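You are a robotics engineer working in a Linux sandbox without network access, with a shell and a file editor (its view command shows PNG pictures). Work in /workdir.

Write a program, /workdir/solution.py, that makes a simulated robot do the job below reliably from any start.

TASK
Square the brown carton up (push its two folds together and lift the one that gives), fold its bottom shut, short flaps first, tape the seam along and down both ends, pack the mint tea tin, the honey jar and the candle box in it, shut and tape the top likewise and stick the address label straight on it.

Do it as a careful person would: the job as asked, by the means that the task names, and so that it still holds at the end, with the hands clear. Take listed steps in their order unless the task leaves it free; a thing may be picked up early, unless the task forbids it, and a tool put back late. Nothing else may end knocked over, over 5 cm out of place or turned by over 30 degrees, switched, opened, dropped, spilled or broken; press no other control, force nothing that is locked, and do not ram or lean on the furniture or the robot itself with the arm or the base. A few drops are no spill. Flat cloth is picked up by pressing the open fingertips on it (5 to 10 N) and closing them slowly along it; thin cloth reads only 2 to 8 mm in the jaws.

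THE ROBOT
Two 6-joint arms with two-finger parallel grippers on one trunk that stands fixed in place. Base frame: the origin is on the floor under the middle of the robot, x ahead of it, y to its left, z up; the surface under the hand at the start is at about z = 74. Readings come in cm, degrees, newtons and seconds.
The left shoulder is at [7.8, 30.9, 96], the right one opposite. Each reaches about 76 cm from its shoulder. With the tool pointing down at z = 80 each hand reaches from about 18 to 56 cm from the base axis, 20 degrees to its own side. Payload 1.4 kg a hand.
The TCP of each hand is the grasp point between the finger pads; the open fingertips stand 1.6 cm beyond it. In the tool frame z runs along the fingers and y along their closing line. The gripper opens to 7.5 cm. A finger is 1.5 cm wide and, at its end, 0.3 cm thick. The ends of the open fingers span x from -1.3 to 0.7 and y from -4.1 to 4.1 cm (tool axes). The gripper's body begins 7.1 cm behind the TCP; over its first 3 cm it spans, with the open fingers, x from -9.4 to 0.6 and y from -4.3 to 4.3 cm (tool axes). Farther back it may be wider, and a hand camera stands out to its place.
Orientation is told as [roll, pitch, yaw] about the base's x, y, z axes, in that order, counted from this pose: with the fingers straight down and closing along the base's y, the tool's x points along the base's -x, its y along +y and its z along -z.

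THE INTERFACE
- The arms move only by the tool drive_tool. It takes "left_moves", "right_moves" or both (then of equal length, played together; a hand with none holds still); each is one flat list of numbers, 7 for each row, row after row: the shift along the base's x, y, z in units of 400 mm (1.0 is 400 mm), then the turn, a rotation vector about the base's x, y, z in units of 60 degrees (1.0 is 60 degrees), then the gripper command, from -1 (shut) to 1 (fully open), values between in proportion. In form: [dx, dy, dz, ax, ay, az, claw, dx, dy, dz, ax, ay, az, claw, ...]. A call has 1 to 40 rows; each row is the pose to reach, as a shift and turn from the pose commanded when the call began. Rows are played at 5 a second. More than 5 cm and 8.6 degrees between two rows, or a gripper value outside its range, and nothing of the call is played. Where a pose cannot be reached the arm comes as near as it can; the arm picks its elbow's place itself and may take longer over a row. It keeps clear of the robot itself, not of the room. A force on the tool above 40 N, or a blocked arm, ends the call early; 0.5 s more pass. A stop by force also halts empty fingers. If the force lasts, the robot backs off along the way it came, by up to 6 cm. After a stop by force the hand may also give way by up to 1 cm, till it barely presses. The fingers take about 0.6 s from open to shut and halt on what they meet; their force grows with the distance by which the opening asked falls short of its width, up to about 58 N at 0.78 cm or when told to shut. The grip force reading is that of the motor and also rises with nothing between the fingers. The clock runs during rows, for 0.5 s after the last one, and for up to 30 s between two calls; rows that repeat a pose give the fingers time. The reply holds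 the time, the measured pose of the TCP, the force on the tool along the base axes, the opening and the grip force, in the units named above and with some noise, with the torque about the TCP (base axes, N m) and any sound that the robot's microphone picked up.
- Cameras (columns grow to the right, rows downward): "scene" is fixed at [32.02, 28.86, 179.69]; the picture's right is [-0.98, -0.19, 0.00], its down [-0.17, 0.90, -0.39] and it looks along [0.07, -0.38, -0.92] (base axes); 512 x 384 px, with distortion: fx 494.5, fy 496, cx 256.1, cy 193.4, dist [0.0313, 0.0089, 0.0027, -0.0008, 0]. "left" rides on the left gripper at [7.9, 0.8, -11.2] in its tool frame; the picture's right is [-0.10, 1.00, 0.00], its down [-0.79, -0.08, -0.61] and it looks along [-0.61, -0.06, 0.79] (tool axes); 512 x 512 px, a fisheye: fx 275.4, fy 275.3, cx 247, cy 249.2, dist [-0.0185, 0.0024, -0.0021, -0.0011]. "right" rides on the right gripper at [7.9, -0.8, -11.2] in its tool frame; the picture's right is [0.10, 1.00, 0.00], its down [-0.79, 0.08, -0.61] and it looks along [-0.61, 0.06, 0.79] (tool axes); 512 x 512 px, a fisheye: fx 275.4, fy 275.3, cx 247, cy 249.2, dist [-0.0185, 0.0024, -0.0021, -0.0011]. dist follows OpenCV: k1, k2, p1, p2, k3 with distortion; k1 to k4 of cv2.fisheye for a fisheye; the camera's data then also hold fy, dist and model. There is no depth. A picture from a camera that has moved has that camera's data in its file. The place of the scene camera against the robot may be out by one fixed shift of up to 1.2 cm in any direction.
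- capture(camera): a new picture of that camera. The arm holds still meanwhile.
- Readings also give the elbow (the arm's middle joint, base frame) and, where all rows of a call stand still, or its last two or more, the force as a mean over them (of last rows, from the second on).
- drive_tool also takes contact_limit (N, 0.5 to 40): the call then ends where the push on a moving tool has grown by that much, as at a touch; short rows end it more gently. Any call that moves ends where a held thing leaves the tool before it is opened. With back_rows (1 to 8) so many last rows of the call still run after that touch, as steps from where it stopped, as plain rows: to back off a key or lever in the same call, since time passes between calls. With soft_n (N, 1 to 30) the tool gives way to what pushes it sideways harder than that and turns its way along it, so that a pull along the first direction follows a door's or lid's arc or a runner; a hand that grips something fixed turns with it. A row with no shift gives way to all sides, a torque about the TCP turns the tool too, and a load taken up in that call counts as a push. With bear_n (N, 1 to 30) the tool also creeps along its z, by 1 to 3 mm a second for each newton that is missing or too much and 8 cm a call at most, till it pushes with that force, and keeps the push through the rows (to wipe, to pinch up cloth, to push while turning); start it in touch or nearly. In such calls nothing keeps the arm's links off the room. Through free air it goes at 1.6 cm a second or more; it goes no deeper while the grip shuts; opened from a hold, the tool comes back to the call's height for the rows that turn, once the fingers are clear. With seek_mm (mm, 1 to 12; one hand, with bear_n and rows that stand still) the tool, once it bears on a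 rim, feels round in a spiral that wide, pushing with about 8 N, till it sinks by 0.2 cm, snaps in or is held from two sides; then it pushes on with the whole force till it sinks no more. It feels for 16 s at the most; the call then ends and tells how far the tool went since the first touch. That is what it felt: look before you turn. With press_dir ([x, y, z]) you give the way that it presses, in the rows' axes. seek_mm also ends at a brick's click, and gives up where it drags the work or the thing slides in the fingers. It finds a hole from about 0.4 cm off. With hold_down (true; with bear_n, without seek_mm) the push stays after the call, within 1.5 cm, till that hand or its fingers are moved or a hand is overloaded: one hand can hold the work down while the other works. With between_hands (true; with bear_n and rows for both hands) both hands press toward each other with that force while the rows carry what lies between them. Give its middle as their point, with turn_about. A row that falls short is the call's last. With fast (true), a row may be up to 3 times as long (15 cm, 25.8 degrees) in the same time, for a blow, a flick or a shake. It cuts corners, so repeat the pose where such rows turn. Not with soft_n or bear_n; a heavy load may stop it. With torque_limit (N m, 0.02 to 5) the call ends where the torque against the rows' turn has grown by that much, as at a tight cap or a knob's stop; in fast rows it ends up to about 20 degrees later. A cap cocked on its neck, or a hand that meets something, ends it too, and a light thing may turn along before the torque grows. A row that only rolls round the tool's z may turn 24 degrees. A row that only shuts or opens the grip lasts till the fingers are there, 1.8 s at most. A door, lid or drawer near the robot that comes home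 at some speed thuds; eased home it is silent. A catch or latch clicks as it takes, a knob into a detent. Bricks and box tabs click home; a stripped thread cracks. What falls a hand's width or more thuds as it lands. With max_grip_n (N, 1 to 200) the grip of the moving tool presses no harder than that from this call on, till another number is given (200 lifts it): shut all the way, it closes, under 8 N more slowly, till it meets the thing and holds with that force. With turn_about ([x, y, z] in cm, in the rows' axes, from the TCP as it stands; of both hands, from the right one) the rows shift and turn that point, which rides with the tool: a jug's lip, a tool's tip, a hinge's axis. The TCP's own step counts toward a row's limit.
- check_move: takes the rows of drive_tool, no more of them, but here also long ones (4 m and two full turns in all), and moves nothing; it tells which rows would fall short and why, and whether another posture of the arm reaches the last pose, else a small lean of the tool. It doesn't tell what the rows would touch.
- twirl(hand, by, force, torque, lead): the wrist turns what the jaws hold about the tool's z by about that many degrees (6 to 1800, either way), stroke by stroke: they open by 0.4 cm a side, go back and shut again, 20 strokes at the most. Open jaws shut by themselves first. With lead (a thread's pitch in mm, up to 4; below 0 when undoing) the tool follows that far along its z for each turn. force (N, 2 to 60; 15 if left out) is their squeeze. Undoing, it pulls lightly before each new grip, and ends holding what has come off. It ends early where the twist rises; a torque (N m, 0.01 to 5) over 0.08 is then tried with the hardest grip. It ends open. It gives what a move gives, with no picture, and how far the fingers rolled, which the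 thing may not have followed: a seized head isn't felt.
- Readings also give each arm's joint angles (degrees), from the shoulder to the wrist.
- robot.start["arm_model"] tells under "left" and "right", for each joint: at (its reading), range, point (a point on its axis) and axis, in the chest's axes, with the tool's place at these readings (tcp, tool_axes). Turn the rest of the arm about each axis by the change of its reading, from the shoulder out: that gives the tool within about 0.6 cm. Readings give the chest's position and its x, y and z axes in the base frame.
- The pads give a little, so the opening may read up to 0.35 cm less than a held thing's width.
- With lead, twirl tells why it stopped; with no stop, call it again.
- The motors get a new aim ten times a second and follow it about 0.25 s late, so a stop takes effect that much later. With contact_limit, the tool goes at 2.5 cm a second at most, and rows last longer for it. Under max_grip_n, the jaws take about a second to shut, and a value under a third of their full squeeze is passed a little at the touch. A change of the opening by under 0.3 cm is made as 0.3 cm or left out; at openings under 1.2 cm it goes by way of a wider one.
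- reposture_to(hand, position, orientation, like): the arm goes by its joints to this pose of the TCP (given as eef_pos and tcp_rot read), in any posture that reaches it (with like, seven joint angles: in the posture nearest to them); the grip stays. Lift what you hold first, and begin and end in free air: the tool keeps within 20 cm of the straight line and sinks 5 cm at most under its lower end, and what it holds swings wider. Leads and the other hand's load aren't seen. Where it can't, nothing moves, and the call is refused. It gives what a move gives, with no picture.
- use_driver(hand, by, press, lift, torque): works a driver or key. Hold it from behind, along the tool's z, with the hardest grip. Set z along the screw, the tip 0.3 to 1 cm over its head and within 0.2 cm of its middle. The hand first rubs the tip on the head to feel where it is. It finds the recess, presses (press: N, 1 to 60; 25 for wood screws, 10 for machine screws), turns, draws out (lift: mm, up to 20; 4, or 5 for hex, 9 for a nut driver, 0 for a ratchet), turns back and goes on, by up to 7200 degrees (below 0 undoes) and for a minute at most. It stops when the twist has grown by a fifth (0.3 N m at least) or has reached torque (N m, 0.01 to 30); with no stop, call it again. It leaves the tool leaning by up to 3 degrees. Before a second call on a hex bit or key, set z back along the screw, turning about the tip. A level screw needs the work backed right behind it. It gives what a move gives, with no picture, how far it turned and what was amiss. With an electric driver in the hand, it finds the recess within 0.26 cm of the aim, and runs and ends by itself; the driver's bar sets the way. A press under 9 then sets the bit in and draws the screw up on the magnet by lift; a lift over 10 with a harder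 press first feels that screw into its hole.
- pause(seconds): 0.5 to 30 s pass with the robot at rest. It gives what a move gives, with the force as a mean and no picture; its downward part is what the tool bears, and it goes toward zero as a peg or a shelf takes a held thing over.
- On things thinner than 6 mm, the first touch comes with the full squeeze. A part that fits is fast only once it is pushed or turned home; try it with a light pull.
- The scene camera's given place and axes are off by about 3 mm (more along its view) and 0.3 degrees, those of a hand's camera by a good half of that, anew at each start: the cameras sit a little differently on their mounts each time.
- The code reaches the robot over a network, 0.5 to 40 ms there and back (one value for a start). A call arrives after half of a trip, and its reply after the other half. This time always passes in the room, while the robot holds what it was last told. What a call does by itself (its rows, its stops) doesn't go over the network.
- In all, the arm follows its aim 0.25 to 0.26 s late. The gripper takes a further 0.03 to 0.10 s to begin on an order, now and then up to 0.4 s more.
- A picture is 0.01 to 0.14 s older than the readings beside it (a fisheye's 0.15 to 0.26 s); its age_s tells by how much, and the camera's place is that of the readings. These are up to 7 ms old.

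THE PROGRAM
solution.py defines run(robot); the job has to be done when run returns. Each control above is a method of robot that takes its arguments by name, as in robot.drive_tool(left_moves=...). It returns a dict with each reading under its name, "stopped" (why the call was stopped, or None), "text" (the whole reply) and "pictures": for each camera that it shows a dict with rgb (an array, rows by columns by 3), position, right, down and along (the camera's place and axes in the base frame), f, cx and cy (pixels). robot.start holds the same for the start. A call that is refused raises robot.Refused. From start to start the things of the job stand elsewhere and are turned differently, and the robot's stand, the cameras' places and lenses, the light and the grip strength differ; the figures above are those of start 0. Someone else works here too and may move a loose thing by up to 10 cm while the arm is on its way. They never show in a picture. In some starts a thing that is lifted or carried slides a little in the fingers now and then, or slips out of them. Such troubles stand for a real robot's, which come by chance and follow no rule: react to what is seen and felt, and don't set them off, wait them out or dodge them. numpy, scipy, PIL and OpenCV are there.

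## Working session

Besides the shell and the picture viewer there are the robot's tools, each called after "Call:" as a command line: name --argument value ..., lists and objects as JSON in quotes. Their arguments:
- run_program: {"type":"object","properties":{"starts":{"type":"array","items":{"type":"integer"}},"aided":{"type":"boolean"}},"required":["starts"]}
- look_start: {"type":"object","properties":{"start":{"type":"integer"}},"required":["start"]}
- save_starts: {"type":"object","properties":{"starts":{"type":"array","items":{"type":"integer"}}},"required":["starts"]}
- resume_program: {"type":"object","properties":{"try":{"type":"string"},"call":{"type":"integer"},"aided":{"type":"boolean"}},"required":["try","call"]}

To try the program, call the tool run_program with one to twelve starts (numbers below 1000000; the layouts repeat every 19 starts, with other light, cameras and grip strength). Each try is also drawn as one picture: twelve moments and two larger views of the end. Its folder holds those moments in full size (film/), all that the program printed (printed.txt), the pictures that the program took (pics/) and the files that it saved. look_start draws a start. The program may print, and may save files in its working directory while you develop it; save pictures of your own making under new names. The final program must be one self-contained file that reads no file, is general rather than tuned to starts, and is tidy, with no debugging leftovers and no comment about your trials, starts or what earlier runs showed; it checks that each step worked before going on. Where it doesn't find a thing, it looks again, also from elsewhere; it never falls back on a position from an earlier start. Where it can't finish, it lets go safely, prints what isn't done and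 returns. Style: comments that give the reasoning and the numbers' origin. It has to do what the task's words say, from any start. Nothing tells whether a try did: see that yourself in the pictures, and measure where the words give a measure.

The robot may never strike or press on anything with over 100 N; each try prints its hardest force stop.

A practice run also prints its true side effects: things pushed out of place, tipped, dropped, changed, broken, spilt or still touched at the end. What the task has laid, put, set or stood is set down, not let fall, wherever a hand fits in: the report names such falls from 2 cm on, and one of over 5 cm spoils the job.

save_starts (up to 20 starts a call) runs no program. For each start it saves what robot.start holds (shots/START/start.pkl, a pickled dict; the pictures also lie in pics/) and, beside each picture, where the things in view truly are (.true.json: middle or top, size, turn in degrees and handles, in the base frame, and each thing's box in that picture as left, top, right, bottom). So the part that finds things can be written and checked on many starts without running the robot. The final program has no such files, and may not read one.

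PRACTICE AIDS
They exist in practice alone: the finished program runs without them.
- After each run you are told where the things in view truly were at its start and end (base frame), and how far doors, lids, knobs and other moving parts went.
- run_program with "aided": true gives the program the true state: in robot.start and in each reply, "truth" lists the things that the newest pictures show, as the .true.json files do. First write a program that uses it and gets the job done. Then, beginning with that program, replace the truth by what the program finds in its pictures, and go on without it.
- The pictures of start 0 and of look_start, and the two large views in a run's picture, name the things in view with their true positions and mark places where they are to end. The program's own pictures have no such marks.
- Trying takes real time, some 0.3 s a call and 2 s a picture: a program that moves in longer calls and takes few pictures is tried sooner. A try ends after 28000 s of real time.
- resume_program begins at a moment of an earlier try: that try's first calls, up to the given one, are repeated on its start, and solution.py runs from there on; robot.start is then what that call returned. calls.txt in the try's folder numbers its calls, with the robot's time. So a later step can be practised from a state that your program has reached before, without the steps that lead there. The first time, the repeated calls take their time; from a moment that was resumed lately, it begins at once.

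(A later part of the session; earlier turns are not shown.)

```bash
cd /workdir && awk '/MARK square/{f=1} f' runs/133_start3020/out.txt | head -60 | cut -c1-260
```

```text
MARK square call 280 cpu 26 clock None
  place carton 38.7 -24.4 -59.2 cost 4.6
  tips left cost 84 [[0.16, -0.75, -0.64], [0.11, -0.33, -0.94]]
  tips right cost 49 [[0.35, 0.68, -0.64], [0.11, 0.33, -0.94]]
  tips left cost 83 [[-0.05, -0.76, -0.64], [0.11, -0.33, -0.94]]
  tips right cost 49 [[0.35, 0.68, -0.64], [0.11, 0.33, -0.94]]
[282] l 43.3 -6.9 102.9 e -0.2 0.0 -0.5 F 8 -2 2 | fb=-18 Bb=-22 th=88 36.5 -25.8 86.4 y-57 t90
[284] l 36.1 -8.8 97.9 e -0.1 0.0 -0.3 F 6 -4 2 | fb=-18 Bb=-22 th=88 36.5 -25.8 86.4 y-57 t90
[286] r 32.8 -32.2 101.5 e -0.1 0.0 -0.0 F 2 -0 2 | fb=-18 Bb=-22 th=88 36.5 -25.8 86.4 y-57 t90
[288] r 44.3 -36.5 100.7 e 0.1 -0.2 -0.1 F -5 3 -4 | fb=-18 Bb=-22 th=88 36.5 -25.8 86.4 y-57 t90
[290] r 49.3 -34.7 97.9 e -0.1 0.3 -0.2 F 4 -3 1 | fb=-18 Bb=-22 th=88 36.5 -25.8 86.4 y-57 t90
[292] l 36.1 -8.8 97.9 e -0.1 0.1 -0.3 F 2 -1 0 | fb=-18 Bb=-22 th=88 36.5 -25.8 86.4 y-57 t90
[294] l 36.1 -8.8 97.9 e -0.1 0.1 -0.3 F -1 1 -2 | fb=-18 Bb=-22 th=88 36.5 -25.8 86.4 y-57 t90
[296] l 36.1 -8.8 97.9 e -0.1 0.1 -0.1 F -1 -0 -3 | fb=-18 Bb=-22 th=88 36.5 -25.8 86.4 y-57 t90
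[298] r 49.3 -34.7 97.9 e -0.0 0.2 -0.2 F 5 -2 0 | fb=-18 Bb=-22 th=88 36.5 -25.8 86.4 y-57 t90
[300] r 49.3 -34.7 97.9 e -0.0 0.2 -0.3 F 1 -1 -2 | fb=-18 Bb=-22 th=88 36.5 -25.8 86.4 y-57 t90
[302] r 49.3 -34.7 97.9 e -0.1 0.0 -0.1 F 1 0 -2 | fb=-18 Bb=-22 th=88 36.5 -25.8 86.4 y-57 t90
[304] l 36.0 -10.7 96.3 e -0.1 0.0 0.1 F -5 4 -1 | r 50.2 -33.0 96.3 e -0.0 -0.5 0.4 F 5 -4 1 | fb=-18 Bb=-22 th=88 36.5 -25.8 86.4 y-57 t90
[306] l 36.3 -11.3 96.5 e 0.3 -0.1 0.3 F 5 -3 1 | r 49.8 -32.5 96.5 e 0.1 -0.2 0.1 F 5 -5 2 | Bb=-22 fb=-18 th=88 36.5 -25.8 86.4 y-57 t90
[308] l 36.7 -11.8 96.6 e -0.2 0.0 -0.0 F 6 -3 1 | r 49.4 -31.9 96.6 e 0.1 -0.0 0.1 F 5 -4 2 | fb=-18 Bb=-22 th=88 36.5 -25.8 86.4 y-57 t90
[310] l 37.0 -12.4 96.7 e -0.2 0.2 -0.1 F 5 -2 0 | r 49.1 -31.3 96.7 e 0.1 -0.3 -0.0 F 6 -4 1 | lb=3 rb=2 fb=-18 Bb=-22 th=88 36.7 -26.0 86.4 y-57 t90
[312] l 37.4 -13.0 96.7 e 0.1 0.1 0.1 F 2 -1 2 | r 48.7 -30.7 96.7 e 0.0 -0.2 -0.1 F 7 -7 2 | lb=9 rb=9 fb=-18 Bb=-22 th=88 36.7 -26.1 86.4 y-57 t90
[314] l 37.8 -13.6 96.6 e 0.0 -0.0 -0.0 F -1 3 2 | r 48.3 -30.2 96.6 e 0.0 -0.1 -0.1 F 6 -7 3 | lb=16 rb=14 fb=-18 Bb=-22 th=88 36.8 -26.1 86.4 y-57 t90
[316] l 38.1 -14.1 96.4 e 0.2 -0.2 0.3 F -7 8 -0 | r 48.0 -29.6 96.4 e 0.1 -0.1 -0.1 F -1 -2 -2 | rb=18 lb=25 fb=-18 Bb=-22 th=88 36.6 -25.9 86.5 y-57 t90
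[318] l 38.5 -14.7 96.2 e -0.1 -0.2 0.0 F -6 8 0 | r 47.6 -29.1 96.2 e -0.1 -0.1 -0.0 F -5 -1 -1 | lb=35 rb=19 fb=-18 Bb=-22 th=83 35.8 -24.6 86.4 y-58 t90
[320] l 38.8 -15.2 95.8 e -0.2 0.2 -0.0 F -7 8 0 | r 47.3 -28.5 95.8 e 0.2 -0.1 0.1 F -2 -2 -1 | lb=39 rb=23 fb=-18 Bb=-22 th=82 35.7 -24.2 86.4 y-59 t90
[322] l 39.1 -15.7 95.4 e -0.1 -0.1 -0.4 F -8 7 -1 | r 47.0 -28.1 95.4 e 0.3 0.0 0.2 F -3 -2 0 | lb=50 rb=29 fb=-18 Bb=-22 th=82 35.7 -24.2 86.4 y-59 t90
[324] l 39.4 -16.1 95.0 e -0.3 0.2 -0.2 F -6 7 1 | r 46.7 -27.6 95.0 e 0.4 0.1 0.3 F -2 -3 1 | lb=53 rb=35 fb=-18 Bb=-22 th=82 35.7 -24.2 86.4 y-59 t90
[326] l 39.6 -16.5 94.5 e -0.3 0.2 -0.3 F -7 8 2 | r 46.5 -27.2 94.5 e -0.0 0.2 0.3 F 6 -4 4 | lb=62 rb=45 fb=-18 Bb=-22 th=83 35.6 -24.3 86.4 y-60 t90
[328] l 39.8 -16.8 93.9 e -0.3 0.2 -0.5 F -7 8 2 | r 46.3 -26.9 93.9 e -0.1 0.4 0.2 F 5 -2 5 | lb=70 rb=54 fb=-18 Bb=-22 th=84 35.6 -24.4 86.4 y-60 t90
[330] l 40.0 -17.1 93.3 e 0.0 0.1 -0.2 F -6 7 3 | r 46.1 -26.6 93.3 e -0.2 0.3 0.1 F 6 -2 5 | rb=63 lb=74 fb=-18 Bb=-22 th=85 35.7 -24.4 86.4 y-61 t90
[332] l 40.1 -17.3 92.6 e 0.1 0.0 0.1 F -5 5 3 | r 46.0 -26.4 92.6 e -0.1 0.2 0.1 F 6 -3 5 | rb=71 lb=78 fb=-18 Bb=-22 th=85 35.7 -24.4 86.4 y-61 t90
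[334] l 40.2 -17.5 92.0 e 0.3 -0.0 0.4 F -2 4 6 | r 45.9 -26.3 92.0 e -0.2 0.0 -0.1 F 4 -2 4 | rb=80 lb=81 Bb=-22 fb=-18 th=86 35.8 -24.7 86.4 y-62 t90
[336] l 40.3 -17.6 91.3 e 0.6 -0.3 0.1 F -5 6 2 | r 45.8 -26.2 91.3 e -0.2 -0.2 -0.2 F 3 -1 5 | rb=88 Bb=-22 fb=-18 th=87 35.9 -24.9 86.4 y-62 t90
[338] l 40.3 -17.6 90.6 e 0.3 -0.2 0.3 F -4 6 1 | r 45.8 -26.2 90.6 e -0.1 -0.2 -0.3 F 0 -1 5 | rb=95 lb=94 Bb=-22 fb=-18 th=87 35.9 -24.9 86.4 y-62 t90
[340] l 40.3 -17.5 89.9 e 0.1 -0.1 0.2 F -4 5 1 | r 45.9 -26.2 89.9 e -0.3 -0.2 -0.2 F -1 -1 5 | rb=101 lb=101 fb=-18 Bb=-22 th=87 35.9 -24.9 86.4 y-62 t90
[342] l 40.2 -17.4 89.2 e -0.1 0.0 0.1 F -4 5 2 | r 45.9 -26.3 89.2 e -0.0 -0.3 -0.2 F -1 1 4 | lb=109 rb=109 fb=-18 Bb=-22 th=87 35.9 -24.9 86.4 y-62 t90
[344] l 40.1 -17.2 88.6 e -0.0 -0.0 -0.2 F -4 5 3 | r 46.1 -26.5 88.6 e 0.0 -0.1 0.0 F 0 1 5 | rb=114 lb=118 fb=-18 Bb=-22 th=87 35.9 -24.9 86.4 y-62 t90
[346] l 39.9 -17.0 88.0 e -0.0 0.0 0.0 F -4 5 1 | r 46.2 -26.8 88.0 e -0.0 0.2 0.1 F -1 0 4 | lb=123 rb=119 fb=-18 Bb=-22 th=87 35.9 -24.9 86.4 y-62 t90
[348] l 39.7 -16.6 87.4 e -0.1 -0.0 0.1 F -4 5 2 | r 46.4 -27.1 87.4 e 0.1 0.2 0.0 F -6 1 2 | lb=129 rb=127 fb=-18 Bb=-22 th=87 36.0 -24.9 86.4 y-62 t90
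[350] l 39.5 -16.3 86.8 e -0.1 0.1 -0.1 F -5 6 0 | r 46.6 -27.5 86.8 e 0.1 0.3 0.1 F -8 3 -0 | lb=136 rb=132 fb=-18 Bb=-22 th=87 36.0 -24.9 86.4 y-62 t90
[352] l 39.2 -15.9 86.4 e -0.0 -0.1 0.0 F -4 6 -1 | r 46.9 -27.9 86.4 e 0.1 0.1 -0.0 F -6 3 0 | lb=142 rb=140 fb=-18 Bb=-22 th=87 36.0 -25.0 86.4 y-63 t90
[354] l 38.9 -15.4 85.9 e -0.0 -0.1 0.0 F -5 6 0 | r 47.2 -28.3 85.9 e -0.0 -0.0 -0.0 F -7 2 0 | lb=149 rb=146 fb=-18 Bb=-22 th=87 36.0 -25.1 86.4 y-63 t90
[356] l 38.6 -14.9 85.6 e 0.1 -0.3 0.1 F -4 5 -1 | r 47.5 -28.8 85.6 e -0.2 -0.1 -0.1 F -7 2 -0 | rb=154 lb=152 fb=-18 Bb=-22 th=88 35.9 -25.1 86.4 y-63 t90
[359] l 40.2 -17.4 92.4 e -0.2 0.3 -0.6 F 4 -6 0 | r 45.9 -26.4 92.4 e 0.2 -0.1 -0.1 F 1 1 -3 | lb=92 rb=94 Bb=-22 fb=-18 th=88 35.7 -25.0 86.4 y-64 t90
[361] l 39.7 -16.1 94.6 e 0.1 -0.1 -0.1 F -1 0 -3 | rb=94 lb=92 Bb=-22 fb=-18 th=88 35.7 -25.0 86.4 y-64 t90
[363] r 46.1 -26.7 95.4 e 0.1 0.0 -0.1 F -1 2 -2 | lb=92 rb=94 Bb=-22 fb=-18 th=88 35.7 -25.0 86.4 y-64 t90
[365] l 35.8 -12.6 104.9 e -0.2 -0.1 -0.1 F 0 1 -3 | rb=94 Bb=-22 fb=-18 lb=92 th=88 35.7 -25.0 86.4 y-64 t90
[368] r 35.6 -29.6 102.8 e -0.2 -0.1 0.1 F 2 -0 2 | fb=-18 lb=92 rb=94 Bb=-22 th=88 35.7 -25.0 86.4 y-64 t90
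  LOOK carton 42.5 -21.6 -63.4 skew 88 moved -0.5 0.3 -5.9 score 0.45 err 0.5 0.1 0.0 0.6
  FLAPS left 93 (0.72) | true fb=-18 lb=92 rb=94 Bb=-22 th=88 35.7 -25.0 86.4 y-64 t90
  FLAPS right 96 (0.77) | true fb=-18 lb=92 rb=94 Bb=-22 th=88 35.7 -25.0 86.4 y-64 t90
  place carton 38.7 -24.4 -59.3 cost 4.6
[372] l 28.9 44.2 103.4 e 0.1 -0.2 -0.1 F 3 1 2 | fb=-18 rb=94 lb=92 Bb=-22 th=88 35.7 -25.0 86.4 y-64 t90
[374] l 27.2 44.9 103.1 e -0.1 -0.1 -0.0 F 2 1 1 | fb=-18 rb=94 lb=92 Bb=-22 th=88 35.7 -25.0 86.4 y-64 t90
[376] r 27.6 -42.7 101.7 e 0.1 0.0 -0.0 F -2 4 -4 | fb=-18 rb=94 lb=92 Bb=-22 th=88 35.7 -25.0 86.4 y-64 t90
      m 25 c 9.0      m -1 c 9.0      m 40 c 9.0      m 24 c 9.0      m 30 c 11.2      m 33 c 11.4      m 37 c 11.6      m 40 c 11.8  hand take the carton by its flap left [ 7.  50.   0.9  3.5  5.7  7.1] 1021
  !! RETRY no hand can take the carton by its flap ['fold_bottom', 'fold_shut', 'fold_short_bottom_flaps', 'carry', 'approach', 'hover', 'best_hand']
[378] l 27.2 44.9 103.1 e -0.1 -0.1 -0.0 F 1 2 2 | fb=-18 rb=94 lb=92 Bb=-22 th=88 35.7 -25.0 86.4 y-64 t90
[380] r 27.6 -42.7 101.7 e 0.0 0.0 0.0 F -2 3 -5 | fb=-18 rb=94 lb=92 Bb=-22 th=88 35.7 -25.0 86.4 y-64 t90
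```

```bash
cd /workdir && cat p/c_plan.py
```

```text
# ---------------------------------------------------------------- clearance and paths

# The robot's own platform, mast and head, measured in its pictures, and the table.
PLATFORM = box((0, 0, 84), (31.6, 90, 8.4))
BODY = [PLATFORM, box((-4.6, 0, 115), (7, 7, 60)), box((-3, 0, 146), (20, 26, 16))]
# The robot's guard goes by the commanded posture, which lies some centimetres beyond that of a hand that presses.
PLATFORM_BERTH = (PLATFORM[0] + 3 * X, *PLATFORM[1:])
ARM_BASES = [box((6, y, 93.5), (10, 10, 11)) for y in (-30, 30)]
TABLE_TOP = box((60, 0, TABLE - 5), (90, 200, 10))
EYE = vec(7.9, 0.8, -11.2)             # the left hand's camera in its tool frame; the right one's is mirrored

# Tool rotations to choose from: every 10 degrees of lean, and every 15 degrees about the fingers.
ROTATIONS = np.array([rz(way) @ ry(-lean) @ rz(roll - way) @ DOWN for lean in range(0, 100, 10)
                      for way in np.arange(0, 360, 360 / max(1, round(30 * sin(lean)))) for roll in range(0, 360, 15)])


def hand_balls(side, gap):
    """Balls (x, y, z, radius) that outline the hand in the tool frame.

    A finger is a wedge: from its end it thickens by 21 degrees on the outside and widens by 55 degrees toward -x.
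    """
    rows, half = [], gap / 2
    for back in (0, 1, 2, 3.2, 4.5, 5.9):
        thick, wide = 0.3 + 0.39 * back, 1.1 + 1.45 * back
        rows += [(x, y, 1.6 - back, 0) for x in np.linspace(0.3, 0.3 - wide, 2 + int(back / 2)) for y in (-half - thick, half + thick)]
        r, cores = (0.9 * thick, [0]) if gap < 1 else (thick / 2, [-half - thick / 2, half + thick / 2])
        rows += [(x, y, 1.6 - back, r) for x in np.linspace(0.3 - r, 0.3 - wide + 1.8 * r, 3) for y in cores if back]
    rails = ((-5.3, max(3.6, half + 1.9)), (-7.5, 3.5))
    rows += [(x, y, z, 0.8) for x in np.linspace(-8.7, -0.3, 5) for z, wide in rails for y in np.linspace(-wide, wide, 5)]
    rows += [(-4.4, 0, z, 3.0) for z in (-10, -12.5, -15, -17.5)]
    rows += [(8.6, 0.8 * side, -12.1, 1.9), (5.2, 0.5 * side, -12, 1.1), (2, 0.3 * side, -11.6, 1.1)]
    return np.array(rows)


def forearm_start(joints, axes):
    """The forearm is cranked: it starts beside the elbow."""
    d = joints[3] - joints[2]
    return joints[3] - (d * cos(ELBOW_BEND) + np.cross(axes[1], d) * sin(ELBOW_BEND)) * cos(ELBOW_BEND)


def wrist_motor(joints, axes):
    """The fifth joint's motor stands out along its axis."""
    return joints[4] + 6.5 * unit(np.cross(joints[4] - joints[3], axes[1]))


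def arm_balls(side, q, hand):
    """Centres, for each row of q, and radii of the hand's balls and of 13 more along the arm, the upper arm's last."""
    p, R, joints, axes = chain(side, q)
    crank = forearm_start(joints, axes)
    links = [wrist_motor(joints, axes), joints[4], joints[3]]
    links += [joints[3] + (crank - joints[3]) * t for t in (0.17, 0.34, 0.5, 0.67, 0.84)]
    links += [joints[2] + (joints[1] - joints[2]) * t for t in (0.2, 0.4, 0.6)] + [joints[2], crank]
    centres = np.concatenate([p[:, None] + hand[:, :3] @ R.transpose(0, 2, 1), np.stack(links, 1)], 1)
    return centres, np.r_[hand[:, 3], 3.6, 3.8, 4.6, 4.8, [4.2] * 7, 6, 6]


def link_boxes(side, q, gap, shift=0):
    p, R, joints, axes = chain(side, q)
    crank, motor = forearm_start(joints, axes), wrist_motor(joints, axes)
    hand = (((-1.5, 0, 0.1), (4, gap + 2, 3)), ((-3.5, 0, -3), (8, gap + 5, 3)), ((-4.5, 0, -6.4), (10, max(9, gap + 5.7), 4)),
            ((-4.4, 0, -14), (6, 6, 10)), ((6, 0.8 * side, -12), (8, 3.5, 3.5)))
    boxes = [box(p + R @ vec(*centre), size, R) for centre, size in hand]
    boxes += [bar(joints[3], joints[4], 6.5, axes[1]), bar(joints[4], motor, 6.4, axes[1]), bar(crank, joints[3], 8, axes[1]),
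              bar(joints[1], joints[2], 7.5, axes[1]), box((joints[2] + crank) / 2, (10, 10, 15), frame(crank - joints[2], axes[1]))]
    return [(centre + shift, axes, half) for centre, axes, half in boxes]


@dataclass
class Space:
    """What an arm has to keep clear of."""
    things: list
    work: list = ()        # what the fingertips are to touch: the nearer to them, the less room is asked for
    guarded: list = ()     # the other arm as the robot believes it to stand, which its own guard goes by

    def plus(self, things=(), work=()):
        return Space([*self.things, *things], [*self.work, *work], self.guarded)

    def beside(self, arm, q=None, gap=None):
        """The same with this arm standing in it."""
        q, gap = arm.aim if q is None else q, arm.grip if gap is None else gap
        p, R = arm.pose_at(q)
        held = [box(p + R @ ball[:3], [1.8 * ball[3]] * 3, R) for ball in arm.held]
        return Space([*self.things, *link_boxes(arm.side, arm.true(q), gap, arm.shift), *held], self.work,
                     [*self.guarded, *link_boxes(arm.side, q, gap)])


def clearance(arm, q, gap, space):
    """The least distance between the arm and the things in space, for each row of q."""
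    q, bare = np.atleast_2d(q), hand_balls(arm.side, gap)
    hand = np.vstack([bare, arm.held])
    centres, radii = arm_balls(arm.side, arm.true(q), hand)
    centres += arm.shift
    room = box_distance(centres, space.things) - radii
    if len(space.work):
        far = np.r_[norm(np.c_[hand[:, 0], abs(hand[:, 1]) - gap / 2, hand[:, 2]] - TIP), [30] * 13]
        near = box_distance(centres, space.work) - radii + 0.3 * (far < 3)
        room = np.minimum(room, np.where(far < 1.5, 9, near * np.maximum(1, 10 / np.maximum(far, 1))))
    centres, radii = arm_balls(arm.side, q, bare)
    # check_move shows that the guard steps in at up to 1.5 cm from the other arm and 0.7 cm from the body.
    guard = (box_distance(centres, space.guarded) - radii).min(1) - 1.5
    body = (box_distance(centres[:, :-5], BODY + ARM_BASES) - radii[:-5]).min(1) - 0.7
    return np.minimum(room.min(1), np.minimum(guard, body))


def strain(margin, room=2.0):
    """Cost of a posture: nothing with 12 degrees to the joints' limits and 2 cm of room."""
    return np.where(margin < 1, 999 - 5 * margin, np.maximum(2 - margin / 6, 0) ** 2 + 9 * np.maximum(2 - room, 0) ** 2)


def digging(R):
    """Cost of pressing down hard: with their flat side toward the card, the thin fingertips dig into it and get caught."""
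    return 300 * np.maximum(abs(R[..., 2, 1]) - 0.45, 0) ** 2


def posture_cost(arm, p, R, gap, space, wish=0, room=2.0, keep=300):
    """The cost of each pose, on top of wish. Clearance is dear, so all but the most promising are ruled out."""
    q, margin = arm.solve(p, R)
    cost = strain(margin) + wish
    best = np.argsort(cost)[:keep]
    total = cost + 999
    total[best] = cost[best] + 9 * np.maximum(room - clearance(arm, q[best], gap, space), 0) ** 2
    if len(q) == 1: print('      m %.0f c %.1f' % (margin[0], clearance(arm, q, gap, space)[0]), end='')  # DEV
    return total


def best_hand(arms, cost, low, high, what):
    """The arm and the parameters with the least cost(arm, rows of parameters)."""
    plans = {arm: search(lambda x: cost(arm, x), low, high, 700, 4) for arm in arms}
    arm = min(plans, key=lambda arm: plans[arm][1])
    cost(arm, plans[arm][0][None]); print('  hand', what, arm.name, plans[arm][0], *['%.0f' % plan[1] for plan in plans.values()])  # DEV
    if plans[arm][1] > 150:
        raise Trouble(f'no hand can {what}')
    return arm, plans[arm][0]


def thread(arm, stages, gap=0, stiff=1.0, keep=400):
    """Picks one pose of each stage (positions, rotations, costs, space) so that all fit and the joints move little.

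    Returns the poses and their total cost.
    """
    layers = []
    for positions, rotations, costs, space in stages:
        positions = np.broadcast_to(positions, (len(rotations), 3))
        q, margin = arm.solve(positions, rotations)
        costs = costs + 0 * margin
        ok = np.flatnonzero(margin >= 1)
        if not len(ok):
            raise Trouble(f'the {arm.name} arm cannot reach {positions[0].round()}')
        # Clearance is dear, so it is reckoned for a random share of the candidates when there are very many.
        ok = ok[np.argsort(strain(margin[ok]) + costs[ok] + RANDOM.uniform(0, 2, len(ok)))[:4 * keep]]
        cost = strain(margin[ok], clearance(arm, q[ok], gap, space)) + costs[ok]
        best = np.argsort(cost)[:keep]
        ok, cost, back = ok[best], cost[best], None
        if layers:
            q0, cost0 = layers[-1][2:4]
            ways = cost0 + stiff * (dot(q[ok], q[ok])[:, None] + dot(q0, q0) - 2 * q[ok] @ q0.T) / 900
            back, cost = ways.argmin(1), cost + ways.min(1)
        layers.append((positions[ok], rotations[ok], q[ok], cost, back))
    k = layers[-1][3].argmin()
    total, poses = layers[-1][3][k], []
    for positions, rotations, _, _, back in layers[::-1]:
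        poses.append((positions[k], rotations[k]))
        k = None if back is None else back[k]
    return poses[::-1], total


def blend(keys, rotations):
    """A function that interpolates the rotations given at these values of its argument."""
    if len(keys) == 1:
        return lambda key: rotations[0]
    order = np.argsort(keys)
    slerp = Slerp(vec(*keys)[order], Rotation.from_matrix(np.array(rotations)[order]))
    return lambda key: slerp(np.clip(key, min(keys), max(keys))).as_matrix()


def plan_tips(rig, paths, keys, space_at, choices=None, pressing=(), stiff=3.0):
    """Chooses how the hands stand while their fingertips follow {arm: function of a key}.

    choices: {arm: function of a key that gives the rotations to choose from}. pressing: the arms that press down at the end.
    Returns {arm: function from a key to a pose}.
    """
    chosen = {}
    for arm in list(paths) * len(paths):      # two hands take turns, each making way for the other
        other, stages = rig.other(arm), []
        for i, key in enumerate(keys):
            point, space = paths[arm](key), space_at(arm, key)
            if other in chosen:
                space = space.beside(other, other.solve(*chosen[other][i])[0], 0)
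            elif other in paths:
                way = unit(unit((paths[other](key) - point) * (1, 1, 0)) + 0.7 * other.side * Y)
                space = space.plus([box((paths[other](key) + point) / 2 + 19 * way, (40, 60, 60), frame(Z, way))])
            else:
                space = space.beside(other)
            rotations = choices[arm](key) if choices else ROTATIONS
            stages.append((point - rotations @ TIP, rotations, digging(rotations) / 3 * (arm in pressing and key == keys[-1]), space))
        chosen[arm], _ = thread(arm, stages, 0, stiff)
        print('  tips', arm.name, 'cost %.0f' % _, [np.round(R[:, 2], 2).tolist() for _, R in (chosen[arm][0], chosen[arm][-1])])  # DEV

    def poses(arm):
        rotation = blend(keys, [R for _, R in chosen[arm]])
        return lambda key: tip_at(paths[arm](key), rotation(key))

    return {arm: poses(arm) for arm in paths}


def backed(pose, by):
    """The pose drawn back along the fingers."""
    return pose[0] - pose[1][..., 2] * by, pose[1]


def raised(pose, by):
    return pose[0] + Z * by, pose[1]


def joint_line(side, q0, q1, step, turn):
    """Postures on the straight line in joint space, no farther apart than this at the tool."""
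    p, R = forward(side, q0 + np.linspace(0, 1, 9)[:, None] * (q1 - q0))
    longest = max(norm(np.diff(p, axis=0)).max() / step, norm(rotvec(R[1:] @ R[:-1].transpose(0, 2, 1))).max() / turn)
    count = max(1, math.ceil(8 * longest))
    return q0 + np.arange(1, count + 1)[:, None] / count * (q1 - q0)


def find_path(arm, q0, q1, gap, space, upright, room):
    """Postures to pass on the way to q1, found by growing a tree of free lines from each end until they meet.

    upright: a direction in the tool frame that is to stay within 40 degrees of up.
    """
    ends = np.array([q0, q1])
    end_room, end_places = clearance(arm, ends, gap, space), forward(arm.side, ends)[0]
    if end_room[1] < -1:
        raise Trouble(f'there is no room for the {arm.name} arm')

    def advance(a, b):
        """The postures on the line from a to b as far as it is free, and whether that is all of it."""
        q = joint_line(arm.side, a, b, 1.5, 4)
        # Where an end lies close to something, the room asked for grows with the distance from that end.
        needed = np.minimum((end_room - 0.25 + 0.15 * norm(forward(arm.side, q)[0][:, None] - end_places)).min(1), room)
        level = np.full(len(q), True) if upright is None else (arm.pose_at(q)[1] @ upright)[:, 2] > cos(40)
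        for i in range(0, len(q), 12):
            free = level[i:i + 12] & (clearance(arm, q[i:i + 12], gap, space) >= needed[i:i + 12])
            if not free.all():
                return q[:i + free.argmin()], False
        return q, True

    def grow(tree, q):
        """A tree is a list of paths from its end. Extends the path that comes nearest to q."""
        path = min(tree, key=lambda path: norm((path[-1] - q) * (2, 2, 2, 1, 1, 0.5)))
        line, there = advance(path[-1], q)
        if there or len(line) > 1:
            tree.append(path + [line[-1 if there else -2]])
        return there

    trees = [[q0]], [[q1]]
    met = grow(trees[0], q1)
    trees[1].append([q1, q1])
    for i in range(1200):
        if met:
            break
        own, other = trees[i % 2], trees[1 - i % 2]
        p, R = arm.pose_at(own[RANDOM.integers(len(own))][-1])
        spread = RANDOM.uniform(0.5, 4)
        via, margin = arm.solve(p + spread * (RANDOM.normal(0, 2, 3) + Z * RANDOM.uniform(0, 4) - R[:, 2] * RANDOM.uniform(0, 3)),
                                turned(RANDOM.normal(0, 7 * spread, 3)) @ R)
        count = len(own)
        if margin > 2 and abs(via[4] - 90) < 80:
            grow(own, via)
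        met = len(own) > count and grow(other, own[-1][-1])
    if not met:
        raise Trouble(f'no free way for the {arm.name} arm')
    rest, path = trees[0][-1][1:] + trees[1][-1][-2::-1], [q0]
    while rest:
        k = next((k for k in range(len(rest) - 1, 0, -1) if advance(path[-1], rest[k])[1]), 0)
        path, rest = path + [rest[k]], rest[k + 1:]
    return path[1:]


def travel(rig, arm, pose, space, gap=None, upright=None, hold=1):
    """Takes an arm through free air to a pose."""
    q, margin = arm.solve(*pose)
    if margin < -1:
        raise Trouble(f'the {arm.name} arm cannot reach {pose[0].round()}')
    arm.grip, arm.trim = arm.grip if gap is None else gap, np.zeros(6)
    for room in (2, 3.5, 5):
        path = find_path(arm, arm.aim, q, max(arm.grip, arm.gap), space.beside(rig.other(arm)), upright, room)
        postures = np.vstack([joint_line(arm.side, a, b, 3.5, 7) for a, b in zip([arm.aim] + path, path)] + [q] * hold)
        try:
            return rig.play({arm: [(posture, NO_FORCE) for posture in postures]})
        except Unreachable:
            if room == 5:
                raise


def back_off(rig, arm, space, far=6):
    """Frees a hand that may be touching something, by the short straight move that gains the most room."""
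    space = space.beside(rig.other(arm))
    if clearance(arm, arm.q, arm.grip, space) < 3:
        p, R = arm.pose
        ways = unit(RANDOM.normal(0, 0.7, (120, 3)) - R[:, 2] + Z / 2)
        postures = [np.clip(arm.solve(p + ways * far * share, np.tile(R, (120, 1, 1)))[0], Q_MIN + 3, Q_MAX - 3)
                    for share in (0.15, 0.4, 0.7, 1)]
        best = np.argmax(sum(clearance(arm, q, arm.grip, space) - 99 * (arm.margin(q) < -9) for q in postures) - 4 * ways @ R[:, 2])
        rig.play({arm: [(arm.q, NO_FORCE)] + [(q[best], NO_FORCE) for q in postures]})


def bring(rig, poses, space, gap, hold=1):
    """Takes each arm in {arm: pose} there. If the second still stands in the way of the first, it goes aside."""
    first, *others = poses
    for other in others:
        if clearance(first, first.solve(*poses[first])[0], gap, Space([]).beside(other)) < 4:
            park(rig, other, space)
    for arm, pose in poses.items():
        # Jaws that are still shutting as they arrive could catch a flap.
        if gap < arm.gap - 2 and clearance(arm, arm.aim, gap, space) > 3:
            rig.jaws(arm, gap)
        travel(rig, arm, pose, space, gap, hold=hold)


def park(rig, arm, space):
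    """Takes an arm out to its own side, high over the table and out of the other's way."""
    travel(rig, arm, arm.pose_at(vec(-35, -10, 98, 72, 90, 0)), space, gap=0)
    if norm(arm.lag) > 1:
        rig.restate(arm)
```

```bash
cd /workdir && awk '/MARK open/{f=1} /MARK square/{f=0} f' runs/133_start3020/out.txt | cut -c1-200; grep -h "MARK square" -B3 runs/13[013]_*/out.txt | grep LOOK | cut -c1-70
```

```text
MARK open call 200 cpu 15 clock None
  place carton 38.7 -24.4 -59.3 cost 4.6
[202] l 27.2 44.9 103.1 e -0.0 -0.2 -0.0 F 3 1 2 | th=53 40.8 -14.8 74.2 y-87 t0
[204] r 27.6 -42.7 101.7 e 0.3 -0.1 0.3 F 1 -0 0 | th=53 40.8 -14.8 74.2 y-87 t0
      m 10 c 1.4      m 14 c 1.8      m 15 c 1.4      m 8 c 6.9      m 42 c 11.6      m 30 c 12.4      m 18 c 12.8      m 13 c 12.7  hand take the carton by its flap right [ 4.1 -1.4 -0.3  3.4 42.3  8
[206] r 27.4 -19.9 88.2 e -0.1 -0.1 -0.1 F 2 2 2 | th=53 40.8 -14.8 74.2 y-87 t0
  LOOK carton 40.5 -19.1 -87.7 skew 53 moved 0.0 -0.1 -0.5 score 0.45 err 0.2 0.1 -0.0 -0.7
[210] r 32.7 -19.6 85.3 e -0.3 -0.4 -0.1 F -2 1 2 | th=53 40.8 -14.8 74.2 y-87 t0
[212] r 32.7 -19.6 85.3 e 0.4 0.1 0.5 F -0 1 2 gap 0.29 | Bb=-10 ft=3 lt=-2 th=2 39.9 -9.5 79.9 y-91 t29
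[214] r 43.7 -21.6 97.8 e 0.2 0.2 0.2 F -4 -1 -2 gap 0.29 | ft=2 th=41 34.0 -20.1 86.6 y-60 t80
[216] r 43.7 -21.6 97.8 e 0.2 0.2 0.1 F -4 -1 -1 gap 0.29 | ft=2 th=41 34.0 -20.1 86.7 y-59 t80
[218] r 43.7 -21.6 97.8 e -0.0 0.1 0.0 F -3 -0 -2 gap 0.29 | ft=2 th=40 33.7 -20.1 86.7 y-59 t81
[220] r 43.7 -21.6 95.0 e 1.3 0.2 1.3 F 6 1 8 gap 0.29 | Bb=8 rb=-4 ft=5 th=41 34.6 -20.2 86.3 y-60 t86
[222] r 43.7 -21.6 95.0 e 0.3 -0.2 0.6 F 1 0 1 | ft=2 th=40 34.5 -20.2 86.3 y-60 t84
[224] r 43.0 -22.1 99.7 e 0.1 -0.4 -0.4 F -0 1 -3 | ft=2 th=40 34.3 -20.4 86.3 y-60 t83
[226] l 41.2 -7.9 101.7 e -0.2 -0.1 0.0 F -7 3 -3 | ft=2 th=40 34.2 -20.4 86.3 y-60 t83
[229] r 30.2 -27.6 103.4 e -0.0 0.1 0.0 F 1 2 3 | th=40 35.7 -19.4 86.4 y-60 t90
  LOOK carton 41.6 -22.0 -65.1 skew 42 moved 2.8 2.3 -5.8 score 0.27 (0.11) err -0.6 -0.3 0.0 -5.1
      m 23 c 0.6      m 3 c 6.2      m 25 c 5.1      m 11 c 8.8  hand pair left [ 6.3 55.   0.7  2.7  0. ] 26
      m 30 c 0.8      m 16 c 1.4      m 3 c 5.6      m 15 c 8.7  hand pair right [-2.5  7.1  0.8  3.1 15.8] 13
      m 23 c 0.6      m 2 c 2.0      m 25 c 5.5      m 13 c 9.0  hand pair left [ 7.  55.   0.   2.3  4.7] 27
      m 28 c 0.5      m 14 c 1.9      m 36 c 3.6      m 15 c 6.9  hand pair right [ 5.2  3.8 -1.   3.4 15. ] 16
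[233] l 46.5 -20.0 101.8 e -0.1 -0.3 -0.1 F -7 6 -2 | th=40 35.7 -19.4 86.4 y-60 t90
[235] r 33.2 -26.6 100.9 e 0.3 -0.1 -0.0 F -3 2 -4 | th=40 35.7 -19.4 86.4 y-60 t90
[237] r 36.2 -24.2 99.8 e 0.0 -0.1 0.1 F -4 -1 -3 | th=40 35.7 -19.4 86.4 y-60 t90
  LOOK carton 42.1 -21.8 -59.5 skew 39 moved 0.5 0.2 5.6 score 0.44 err -0.1 -0.1 0.0 0.5
[242] l 46.5 -19.8 95.8 e -0.2 0.2 -0.7 F 7 -7 1 | r 38.0 -23.6 93.9 e -0.2 -0.2 -0.0 F -2 -2 2 | th=40 35.7 -19.4 86.4 y-60 t90
[244] l 46.5 -19.8 95.8 e 0.3 0.1 -0.4 F 8 -7 1 gap 0.29 | r 38.0 -23.6 93.9 e -0.4 -0.2 -0.2 F -1 -1 3 gap 0.27 | fb=-9 Bb=-6 lb=-8 th=36 36.3 -18.9 86.4 y-60 t86
[246] l 47.9 -18.9 95.6 e -0.1 0.2 -0.7 F -10 6 0 gap 0.29 | r 36.9 -24.3 93.6 e 0.2 -0.0 0.2 F 4 0 3 gap 0.29 | fb=-17 Bb=-18 lb=-9 th=39 35.8 -18.9 86.5 y-61 t88
[248] l 48.3 -16.7 95.6 e -0.1 -0.0 -0.5 F 6 -7 1 gap 0.29 | r 36.4 -26.5 93.6 e 0.1 0.0 0.0 F -2 2 -2 gap 0.29 | fb=-18 Bb=-18 lb=-5 th=54 35.2 -21.1 86.4 y-60 t89
[250] l 48.1 -14.4 95.6 e -0.1 -0.1 -0.5 F 6 -7 -0 gap 0.29 | r 36.7 -28.8 93.6 e -0.1 0.2 0.1 F -2 3 -1 gap 0.29 | fb=-18 Bb=-19 th=70 35.2 -23.1 86.5 y-60 t89
[252] l 47.2 -12.3 95.6 e -0.1 0.1 -0.4 F 7 -7 -0 gap 0.29 | r 37.5 -30.9 93.6 e -0.2 0.2 0.1 F -4 4 -2 gap 0.29 | fb=-17 Bb=-19 th=87 35.9 -25.2 86.5 y-59 t89
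[254] l 45.8 -10.6 95.6 e 0.1 0.2 -0.3 F 5 -7 0 gap 0.29 | r 39.0 -32.6 93.6 e -0.2 0.4 -0.0 F -4 4 -2 gap 0.29 | fb=-17 Bb=-20 th=103 37.3 -26.8 86.5 y-58 t88
[256] l 43.9 -9.3 95.6 e 0.2 0.2 -0.2 F 6 -6 -1 gap 0.29 | r 40.9 -33.9 93.6 e -0.3 0.2 -0.1 F -4 5 -1 gap 0.29 | fb=-16 Bb=-20 th=120 39.2 -28.2 86.5 y-58 t88
[258] l 41.7 -8.7 95.6 e 0.2 0.1 0.0 F 7 -5 -1 gap 0.29 | r 43.1 -34.5 93.6 e -0.4 0.2 -0.1 F -5 4 -2 gap 0.29 | fb=-16 Bb=-21 th=135 40.9 -28.8 86.6 y-58 t88
[260] l 41.7 -8.7 95.6 e 0.2 0.0 0.0 F 7 -5 -2 gap 0.29 | r 43.1 -34.5 93.6 e -0.3 0.2 -0.0 F -6 4 -1 gap 0.29 | fb=-16 Bb=-21 th=135 41.0 -28.9 86.6 y-58 t88
[262] l 41.7 -8.7 95.6 e 0.1 0.0 0.0 F 6 -5 0 gap 0.29 | r 43.1 -34.5 93.6 e -0.3 0.2 -0.0 F -5 4 -1 gap 0.29 | fb=-16 Bb=-21 th=135 41.0 -28.9 86.6 y-58 t87
[264] l 43.6 -7.6 93.9 e 0.9 0.1 0.5 F -6 0 -0 gap 0.32 | r 42.0 -35.1 92.7 e -0.0 -0.1 0.2 F 0 -0 2 gap 0.29 | fb=-48 Bb=-56 th=135 42.2 -28.7 86.5 y-58 t84
[266] l 40.7 -9.3 95.8 e 0.4 -0.2 0.5 F 8 -5 -1 gap 0.29 | r 43.9 -34.0 93.8 e -0.0 -0.5 -0.2 F -8 4 -2 gap 0.29 | fb=-8 Bb=-13 th=135 41.9 -29.1 86.6 y-56 t82
[269] l 47.3 -12.4 95.6 e 0.1 0.1 -0.3 F -5 4 -2 gap 0.29 | r 37.5 -30.8 93.6 e 0.0 -0.1 0.1 F 3 -4 3 gap 0.27 | fb=-17 Bb=-21 th=90 36.5 -25.7 86.4 y-60 t87
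[271] l 47.3 -12.4 95.6 e 0.1 0.1 -0.3 F -5 4 0 | r 37.5 -30.8 93.6 e 0.0 -0.1 0.0 F 2 -1 1 | fb=-18 Bb=-22 th=88 36.5 -25.8 86.4 y-57 t90
[273] l 49.1 -11.4 101.2 e 0.1 -0.1 0.3 F -8 4 -2 | r 35.7 -31.9 99.3 e 0.2 -0.1 -0.0 F 1 1 -4 | fb=-18 Bb=-22 th=88 36.5 -25.8 86.4 y-57 t90
[275] l 43.3 -6.9 102.9 e -0.1 -0.1 -0.3 F 8 -3 2 | fb=-18 Bb=-22 th=88 36.5 -25.8 86.4 y-57 t90
[278] r 32.8 -32.2 101.5 e -0.1 0.0 -0.1 F 3 -2 2 | fb=-18 Bb=-22 th=88 36.5 -25.8 86.4 y-57 t90
  LOOK carton 43.1 -21.9 -57.5 skew 90 moved 1.0 -0.0 2.0 score 0.45 (0.39) (0.20) (0.45) err 0.7 -0.2 0.0 -0.5
  LOOK carton 40.8 -23.2 -57.7 skew 90 moved 0.1 -0.4 -1.0 score 0.46 
  LOOK carton 39.9 -24.0 -55.5 skew 89 moved 0.6 -0.1 0.7 score 0.42 (
  LOOK carton 39.3 -20.7 -55.9 skew 89 moved -0.2 -0.6 0.5 score 0.49 
  LOOK carton 37.4 -23.2 -58.9 skew 89 moved 0.2 0.1 0.7 score 0.46 (0
  LOOK carton 39.1 -20.8 -57.3 skew 89 moved 0.1 0.1 -0.7 score 0.47 (
  LOOK carton 37.2 -22.5 -58.8 skew 91 moved 0.0 0.1 -1.2 score 0.47 (
  LOOK carton 39.4 -24.8 -59.6 skew 90 moved -0.2 -0.1 -0.8 score 0.52
  LOOK carton 39.1 -19.8 -56.6 skew 90 moved -0.4 -0.1 -0.9 score 0.52
  LOOK carton 38.9 -21.3 -57.1 skew 92 moved -0.1 -0.2 -1.2 score 0.47
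  LOOK carton 39.0 -20.3 -58.9 skew 90 moved 0.0 0.3 -0.1 score 0.53 (
  LOOK carton 37.9 -22.1 -53.6 skew 89 moved -0.4 -0.1 -0.0 score 0.55
  LOOK carton 39.1 -21.5 -56.3 skew 90 moved -0.1 0.0 -0.6 score 0.52 
  LOOK carton 40.1 -21.1 -57.6 skew 91 moved 0.5 -0.1 -0.2 score 0.46 
  LOOK carton 37.2 -23.1 -60.8 skew 90 moved 0.6 0.1 -0.9 score 0.50 (
  LOOK carton 39.9 -20.2 -55.0 skew 89 moved 0.4 0.0 0.5 score 0.47 (0
  LOOK carton 39.5 -20.3 -52.9 skew 90 moved 0.4 0.3 -0.1 score 0.49 (
  LOOK carton 39.1 -21.5 -58.7 skew 90 moved -0.0 0.3 -0.1 score 0.51 
  LOOK carton 39.3 -22.2 -59.2 skew 89 moved 1.0 0.2 0.8 score 0.46 (0
  LOOK carton 39.4 -20.3 -53.5 skew 89 moved -0.2 0.4 -0.1 score 0.48 
  LOOK carton 38.5 -22.5 -55.5 skew 89 moved -0.6 -0.4 -0.6 score 0.52
  LOOK carton 40.3 -18.0 -57.5 skew 88 moved 0.4 0.3 0.1 score 0.49 (0
  LOOK carton 39.1 -21.1 -59.1 skew 92 moved -0.0 0.3 0.4 score 0.49 (
  LOOK carton 39.1 -20.4 -52.7 skew 89 moved -0.3 -0.3 0.7 score 0.49 
  LOOK carton 43.1 -21.9 -57.5 skew 90 moved 1.0 -0.0 2.0 score 0.45 (
```

```bash
cd /workdir && awk '/MARK jar/{f=1} /RETRY/{if(f){print; exit}} f' runs/133_start3002/out.txt | grep -v "^\[\(9\|10[0-5]\)" | cut -c1-230
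```

```text
MARK jar call 935 cpu 66 clock None
  place carton 35.5 -16.8 -55.5 cost 12.2
  place carton 37.1 -22.0 -56.3 cost 0.0
      m 15 c 0.3      m 11 c 2.2      m 43 c -1.1      m 37 c -0.7      m 29 c -0.0  pack candle box left [-31.5  -3.9   1.3   0.1 -67.5 -10.1  -9.6   0.8   1.6] 151
      m 44 c 0.7      m 38 c 1.8      m 47 c -1.1      m 40 c -0.7      m 33 c -0.0  pack candle box right [  0.6 -14.5   1.3  -0.4  43.1 -12.3   2.    0.3  -1.5] 135
      m 24 c 0.2      m 22 c 1.1      m 61 c -0.9      m 54 c -0.9      m 46 c -0.0  pack candle box left [-16.3 -19.6   1.3   0.  -29.   -5.5 -12.8   0.6   1.8] 149
      m 49 c 0.4      m 42 c 1.7      m 20 c 2.3      m 14 c 1.3      m 7 c 1.6  pack candle box right [-56.6   5.1   1.5   1.6 179.9  10.6   0.3   0.3  -1. ] 15
      m 50 c 3.1      m 39 c 7.6      m 27 c 3.1      m 12 c 7.6      m 45 c 7.9      m 39 c 7.9      m 33 c 7.9      m 27 c 8.0  hand take the carton by its flap left [ 0.1 42.7  0.6  3.5  6.1  0. ] 3 9100
  LOOK carton 35.8 -16.5 -53.0 skew 93 moved -0.1 0.0 0.7 score 0.54 err -0.2 0.1 0.0 0.0
  LOOK carton 37.5 -22.1 -56.8 skew 93 moved 0.4 -0.1 -0.5 score 0.55 err -0.1 -0.1 0.0 0.2
      m 36 c 0.7      m 30 c 1.7      m 39 c 2.3      m 33 c 0.9      m 26 c 0.9  pack candle box right [-38.3  -6.1   1.9  -1.4 144.   -8.2   9.8   0.6  -1.4] 17
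  LOOK candle box 34.5 1.6 -1.8  moved 0.3 0.1 -0.2 score 0.77 err 0.3 0.2 0.0 0.2
  LOOK carton 37.6 -21.7 -57.3 skew 93 moved 0.1 0.4 -0.5 score 0.50 err 0.0 0.3 0.0 -0.3
  LOOK candle box 37.3 -23.5 34.9  moved 0.7 -0.1 1.7 score 0.59 err -0.1 -0.1 0.0 0.9
MARK candles call 1016 cpu 74 clock None
  LOOK carton 37.5 -22.0 -56.9 skew 93 moved -0.0 -0.4 0.4 score 0.57 err -0.0 -0.0 0.0 0.1
  place carton 35.4 -17.0 -56.2 cost 11.8
  place carton 37.0 -21.9 -55.9 cost 0.0
  tips left cost 8 [[0.31, -0.81, -0.5], [0.35, -0.54, -0.77]]
  tips right cost 27 [[0.31, 0.81, -0.5], [0.05, 0.17, -0.98]]
  tips left cost 8 [[0.31, -0.81, -0.5], [0.35, -0.54, -0.77]]
  tips right cost 27 [[0.31, 0.81, -0.5], [0.05, 0.17, -0.98]]
[1061] l 35.5 -10.7 89.3 e -0.0 -0.1 -0.1 F -5 5 1 | r 43.5 -27.8 88.6 e 0.4 -0.6 -0.3 F -4 -1 -0 | rb=95 rt=32 lt=12 ft=-31 Bt=-32 th=88 43.7 -17.3 79.0 y-57 t90
[1063] l 35.8 -11.1 89.2 e -0.1 0.1 -0.2 F -5 5 1 | r 43.1 -27.3 88.2 e 0.4 -0.4 -0.2 F 1 -5 1 | rb=95 rt=39 lt=17 ft=-31 Bt=-32 th=88 43.7 -17.1 79.0 y-57 t90
[1065] l 36.1 -11.5 89.1 e -0.2 0.1 -0.3 F -5 5 2 | r 42.8 -26.9 87.7 e 0.3 -0.2 -0.2 F 6 -4 2 | rb=95 rt=48 lt=23 ft=-31 Bt=-32 th=88 43.7 -17.1 79.0 y-57 t90
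[1067] l 36.4 -11.9 88.9 e -0.4 0.3 -0.4 F -6 6 2 | r 42.5 -26.5 87.3 e -0.1 0.3 0.3 F 8 -5 1 | rb=95 rt=54 lt=26 ft=-31 Bt=-32 th=88 43.7 -17.1 79.0 y-57 t90
[1069] l 36.6 -12.2 88.7 e -0.3 0.2 -0.5 F -7 7 2 | r 42.3 -26.1 86.7 e -0.1 0.2 0.4 F 6 -3 3 | rb=95 rt=60 lt=34 ft=-31 Bt=-32 th=88 43.7 -17.1 79.0 y-57 t90
[1071] l 36.9 -12.6 88.5 e -0.2 0.3 -0.5 F -6 7 3 | r 42.1 -25.8 86.1 e -0.2 0.3 0.1 F 6 -3 2 | rb=95 rt=70 lt=40 ft=-31 Bt=-32 th=88 43.7 -17.1 79.0 y-57 t90
[1073] l 37.2 -12.9 88.2 e -0.3 0.3 -0.5 F -6 7 4 | r 41.9 -25.6 85.5 e -0.1 0.2 0.2 F 5 -3 3 | rb=95 rt=76 lt=46 ft=-31 Bt=-32 th=88 43.7 -17.1 79.0 y-57 t90
[1075] l 37.4 -13.3 87.9 e -0.1 0.3 -0.6 F -6 8 2 | r 41.8 -25.5 84.8 e -0.1 0.2 0.1 F 6 -3 2 | rb=95 rt=84 lt=54 ft=-31 Bt=-32 th=88 43.7 -17.1 79.0 y-57 t90
[1077] l 37.6 -13.6 87.6 e -0.1 0.4 -0.4 F -6 8 4 | r 41.7 -25.4 84.1 e -0.1 0.0 -0.1 F 5 -2 2 | rb=95 rt=91 lt=56 ft=-31 Bt=-32 th=88 43.8 -17.2 79.0 y-57 t90
[1079] l 37.8 -13.8 87.2 e 0.4 -0.0 0.2 F -5 8 2 | r 41.7 -25.3 83.4 e 0.2 -0.5 -0.1 F 5 -2 2 | rb=95 rt=99 lt=55 ft=-31 Bt=-32 th=88 44.5 -17.9 79.0 y-59 t90
[1081] l 38.0 -14.1 86.8 e 0.9 -0.6 1.0 F -4 7 3 | r 41.7 -25.3 82.8 e -0.5 0.2 -0.2 F 4 -1 1 | rb=95 rt=98 lt=47 ft=-31 Bt=-32 th=88 45.3 -19.2 79.0 y-61 t90
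[1083] l 38.2 -14.3 86.3 e 0.8 -0.5 1.2 F -3 6 2 | r 41.8 -25.4 82.1 e -0.5 0.1 -0.1 F 4 0 1 | rb=95 rt=103 lt=50 ft=-31 Bt=-32 th=88 45.3 -19.2 79.0 y-61 t90
[1085] l 38.3 -14.5 85.9 e 0.7 -0.6 1.2 F -2 6 5 | r 41.9 -25.6 81.4 e -0.7 0.1 0.0 F 4 1 1 | rb=95 rt=107 lt=55 ft=-31 Bt=-32 th=88 45.3 -19.2 79.0 y-61 t90
[1087] l 38.4 -14.7 85.4 e 0.7 -0.6 1.3 F -1 4 5 | r 42.0 -25.8 80.8 e -0.7 0.0 -0.2 F 3 0 0 | rb=95 rt=113 lt=60 ft=-31 Bt=-32 th=88 45.3 -19.2 79.0 y-61 t90
[1089] l 38.5 -14.8 84.9 e 0.6 -0.7 0.9 F -1 4 6 | r 42.2 -26.1 80.2 e -0.8 0.1 -0.2 F 2 2 -0 | rb=95 rt=118 lt=70 ft=-31 Bt=-32 th=88 45.3 -19.2 79.0 y-61 t90
[1091] l 38.6 -14.9 84.4 e 0.3 -0.4 0.6 F 0 3 6 | r 42.5 -26.4 79.6 e -0.1 0.2 -0.0 F 2 1 -1 | rb=95 rt=120 lt=78 ft=-31 th=88 45.8 -18.9 79.0 y-58 t90
[1093] l 38.6 -14.9 83.9 e -0.3 -0.1 -0.0 F -2 3 7 | r 42.8 -26.8 79.1 e -0.1 0.4 0.4 F 2 2 0 | rb=95 rt=121 lt=96 ft=-31 th=88 46.0 -19.0 79.0 y-57 t90
[1095] l 38.6 -14.9 83.4 e -0.6 -0.3 -0.0 F -1 3 7 | r 43.1 -27.2 78.7 e 0.2 0.8 0.8 F -1 4 4 | rb=95 rt=120 lt=106 ft=-31 th=88 46.4 -18.9 79.0 y-55 t90
[1097] l 38.6 -14.9 82.9 e 0.1 -0.2 0.3 F -1 4 8 | r 43.4 -27.7 78.3 e 3.0 -0.9 1.3 F 1 2 3 | rb=95 rt=144 lt=106 ft=-31 th=88 46.4 -18.9 79.0 y-55 t90
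  !! RETRY the right hand is held up ['fold_top', 'fold_shut', 'fold_short_top_flaps', 'push_flaps', 'follow']
```

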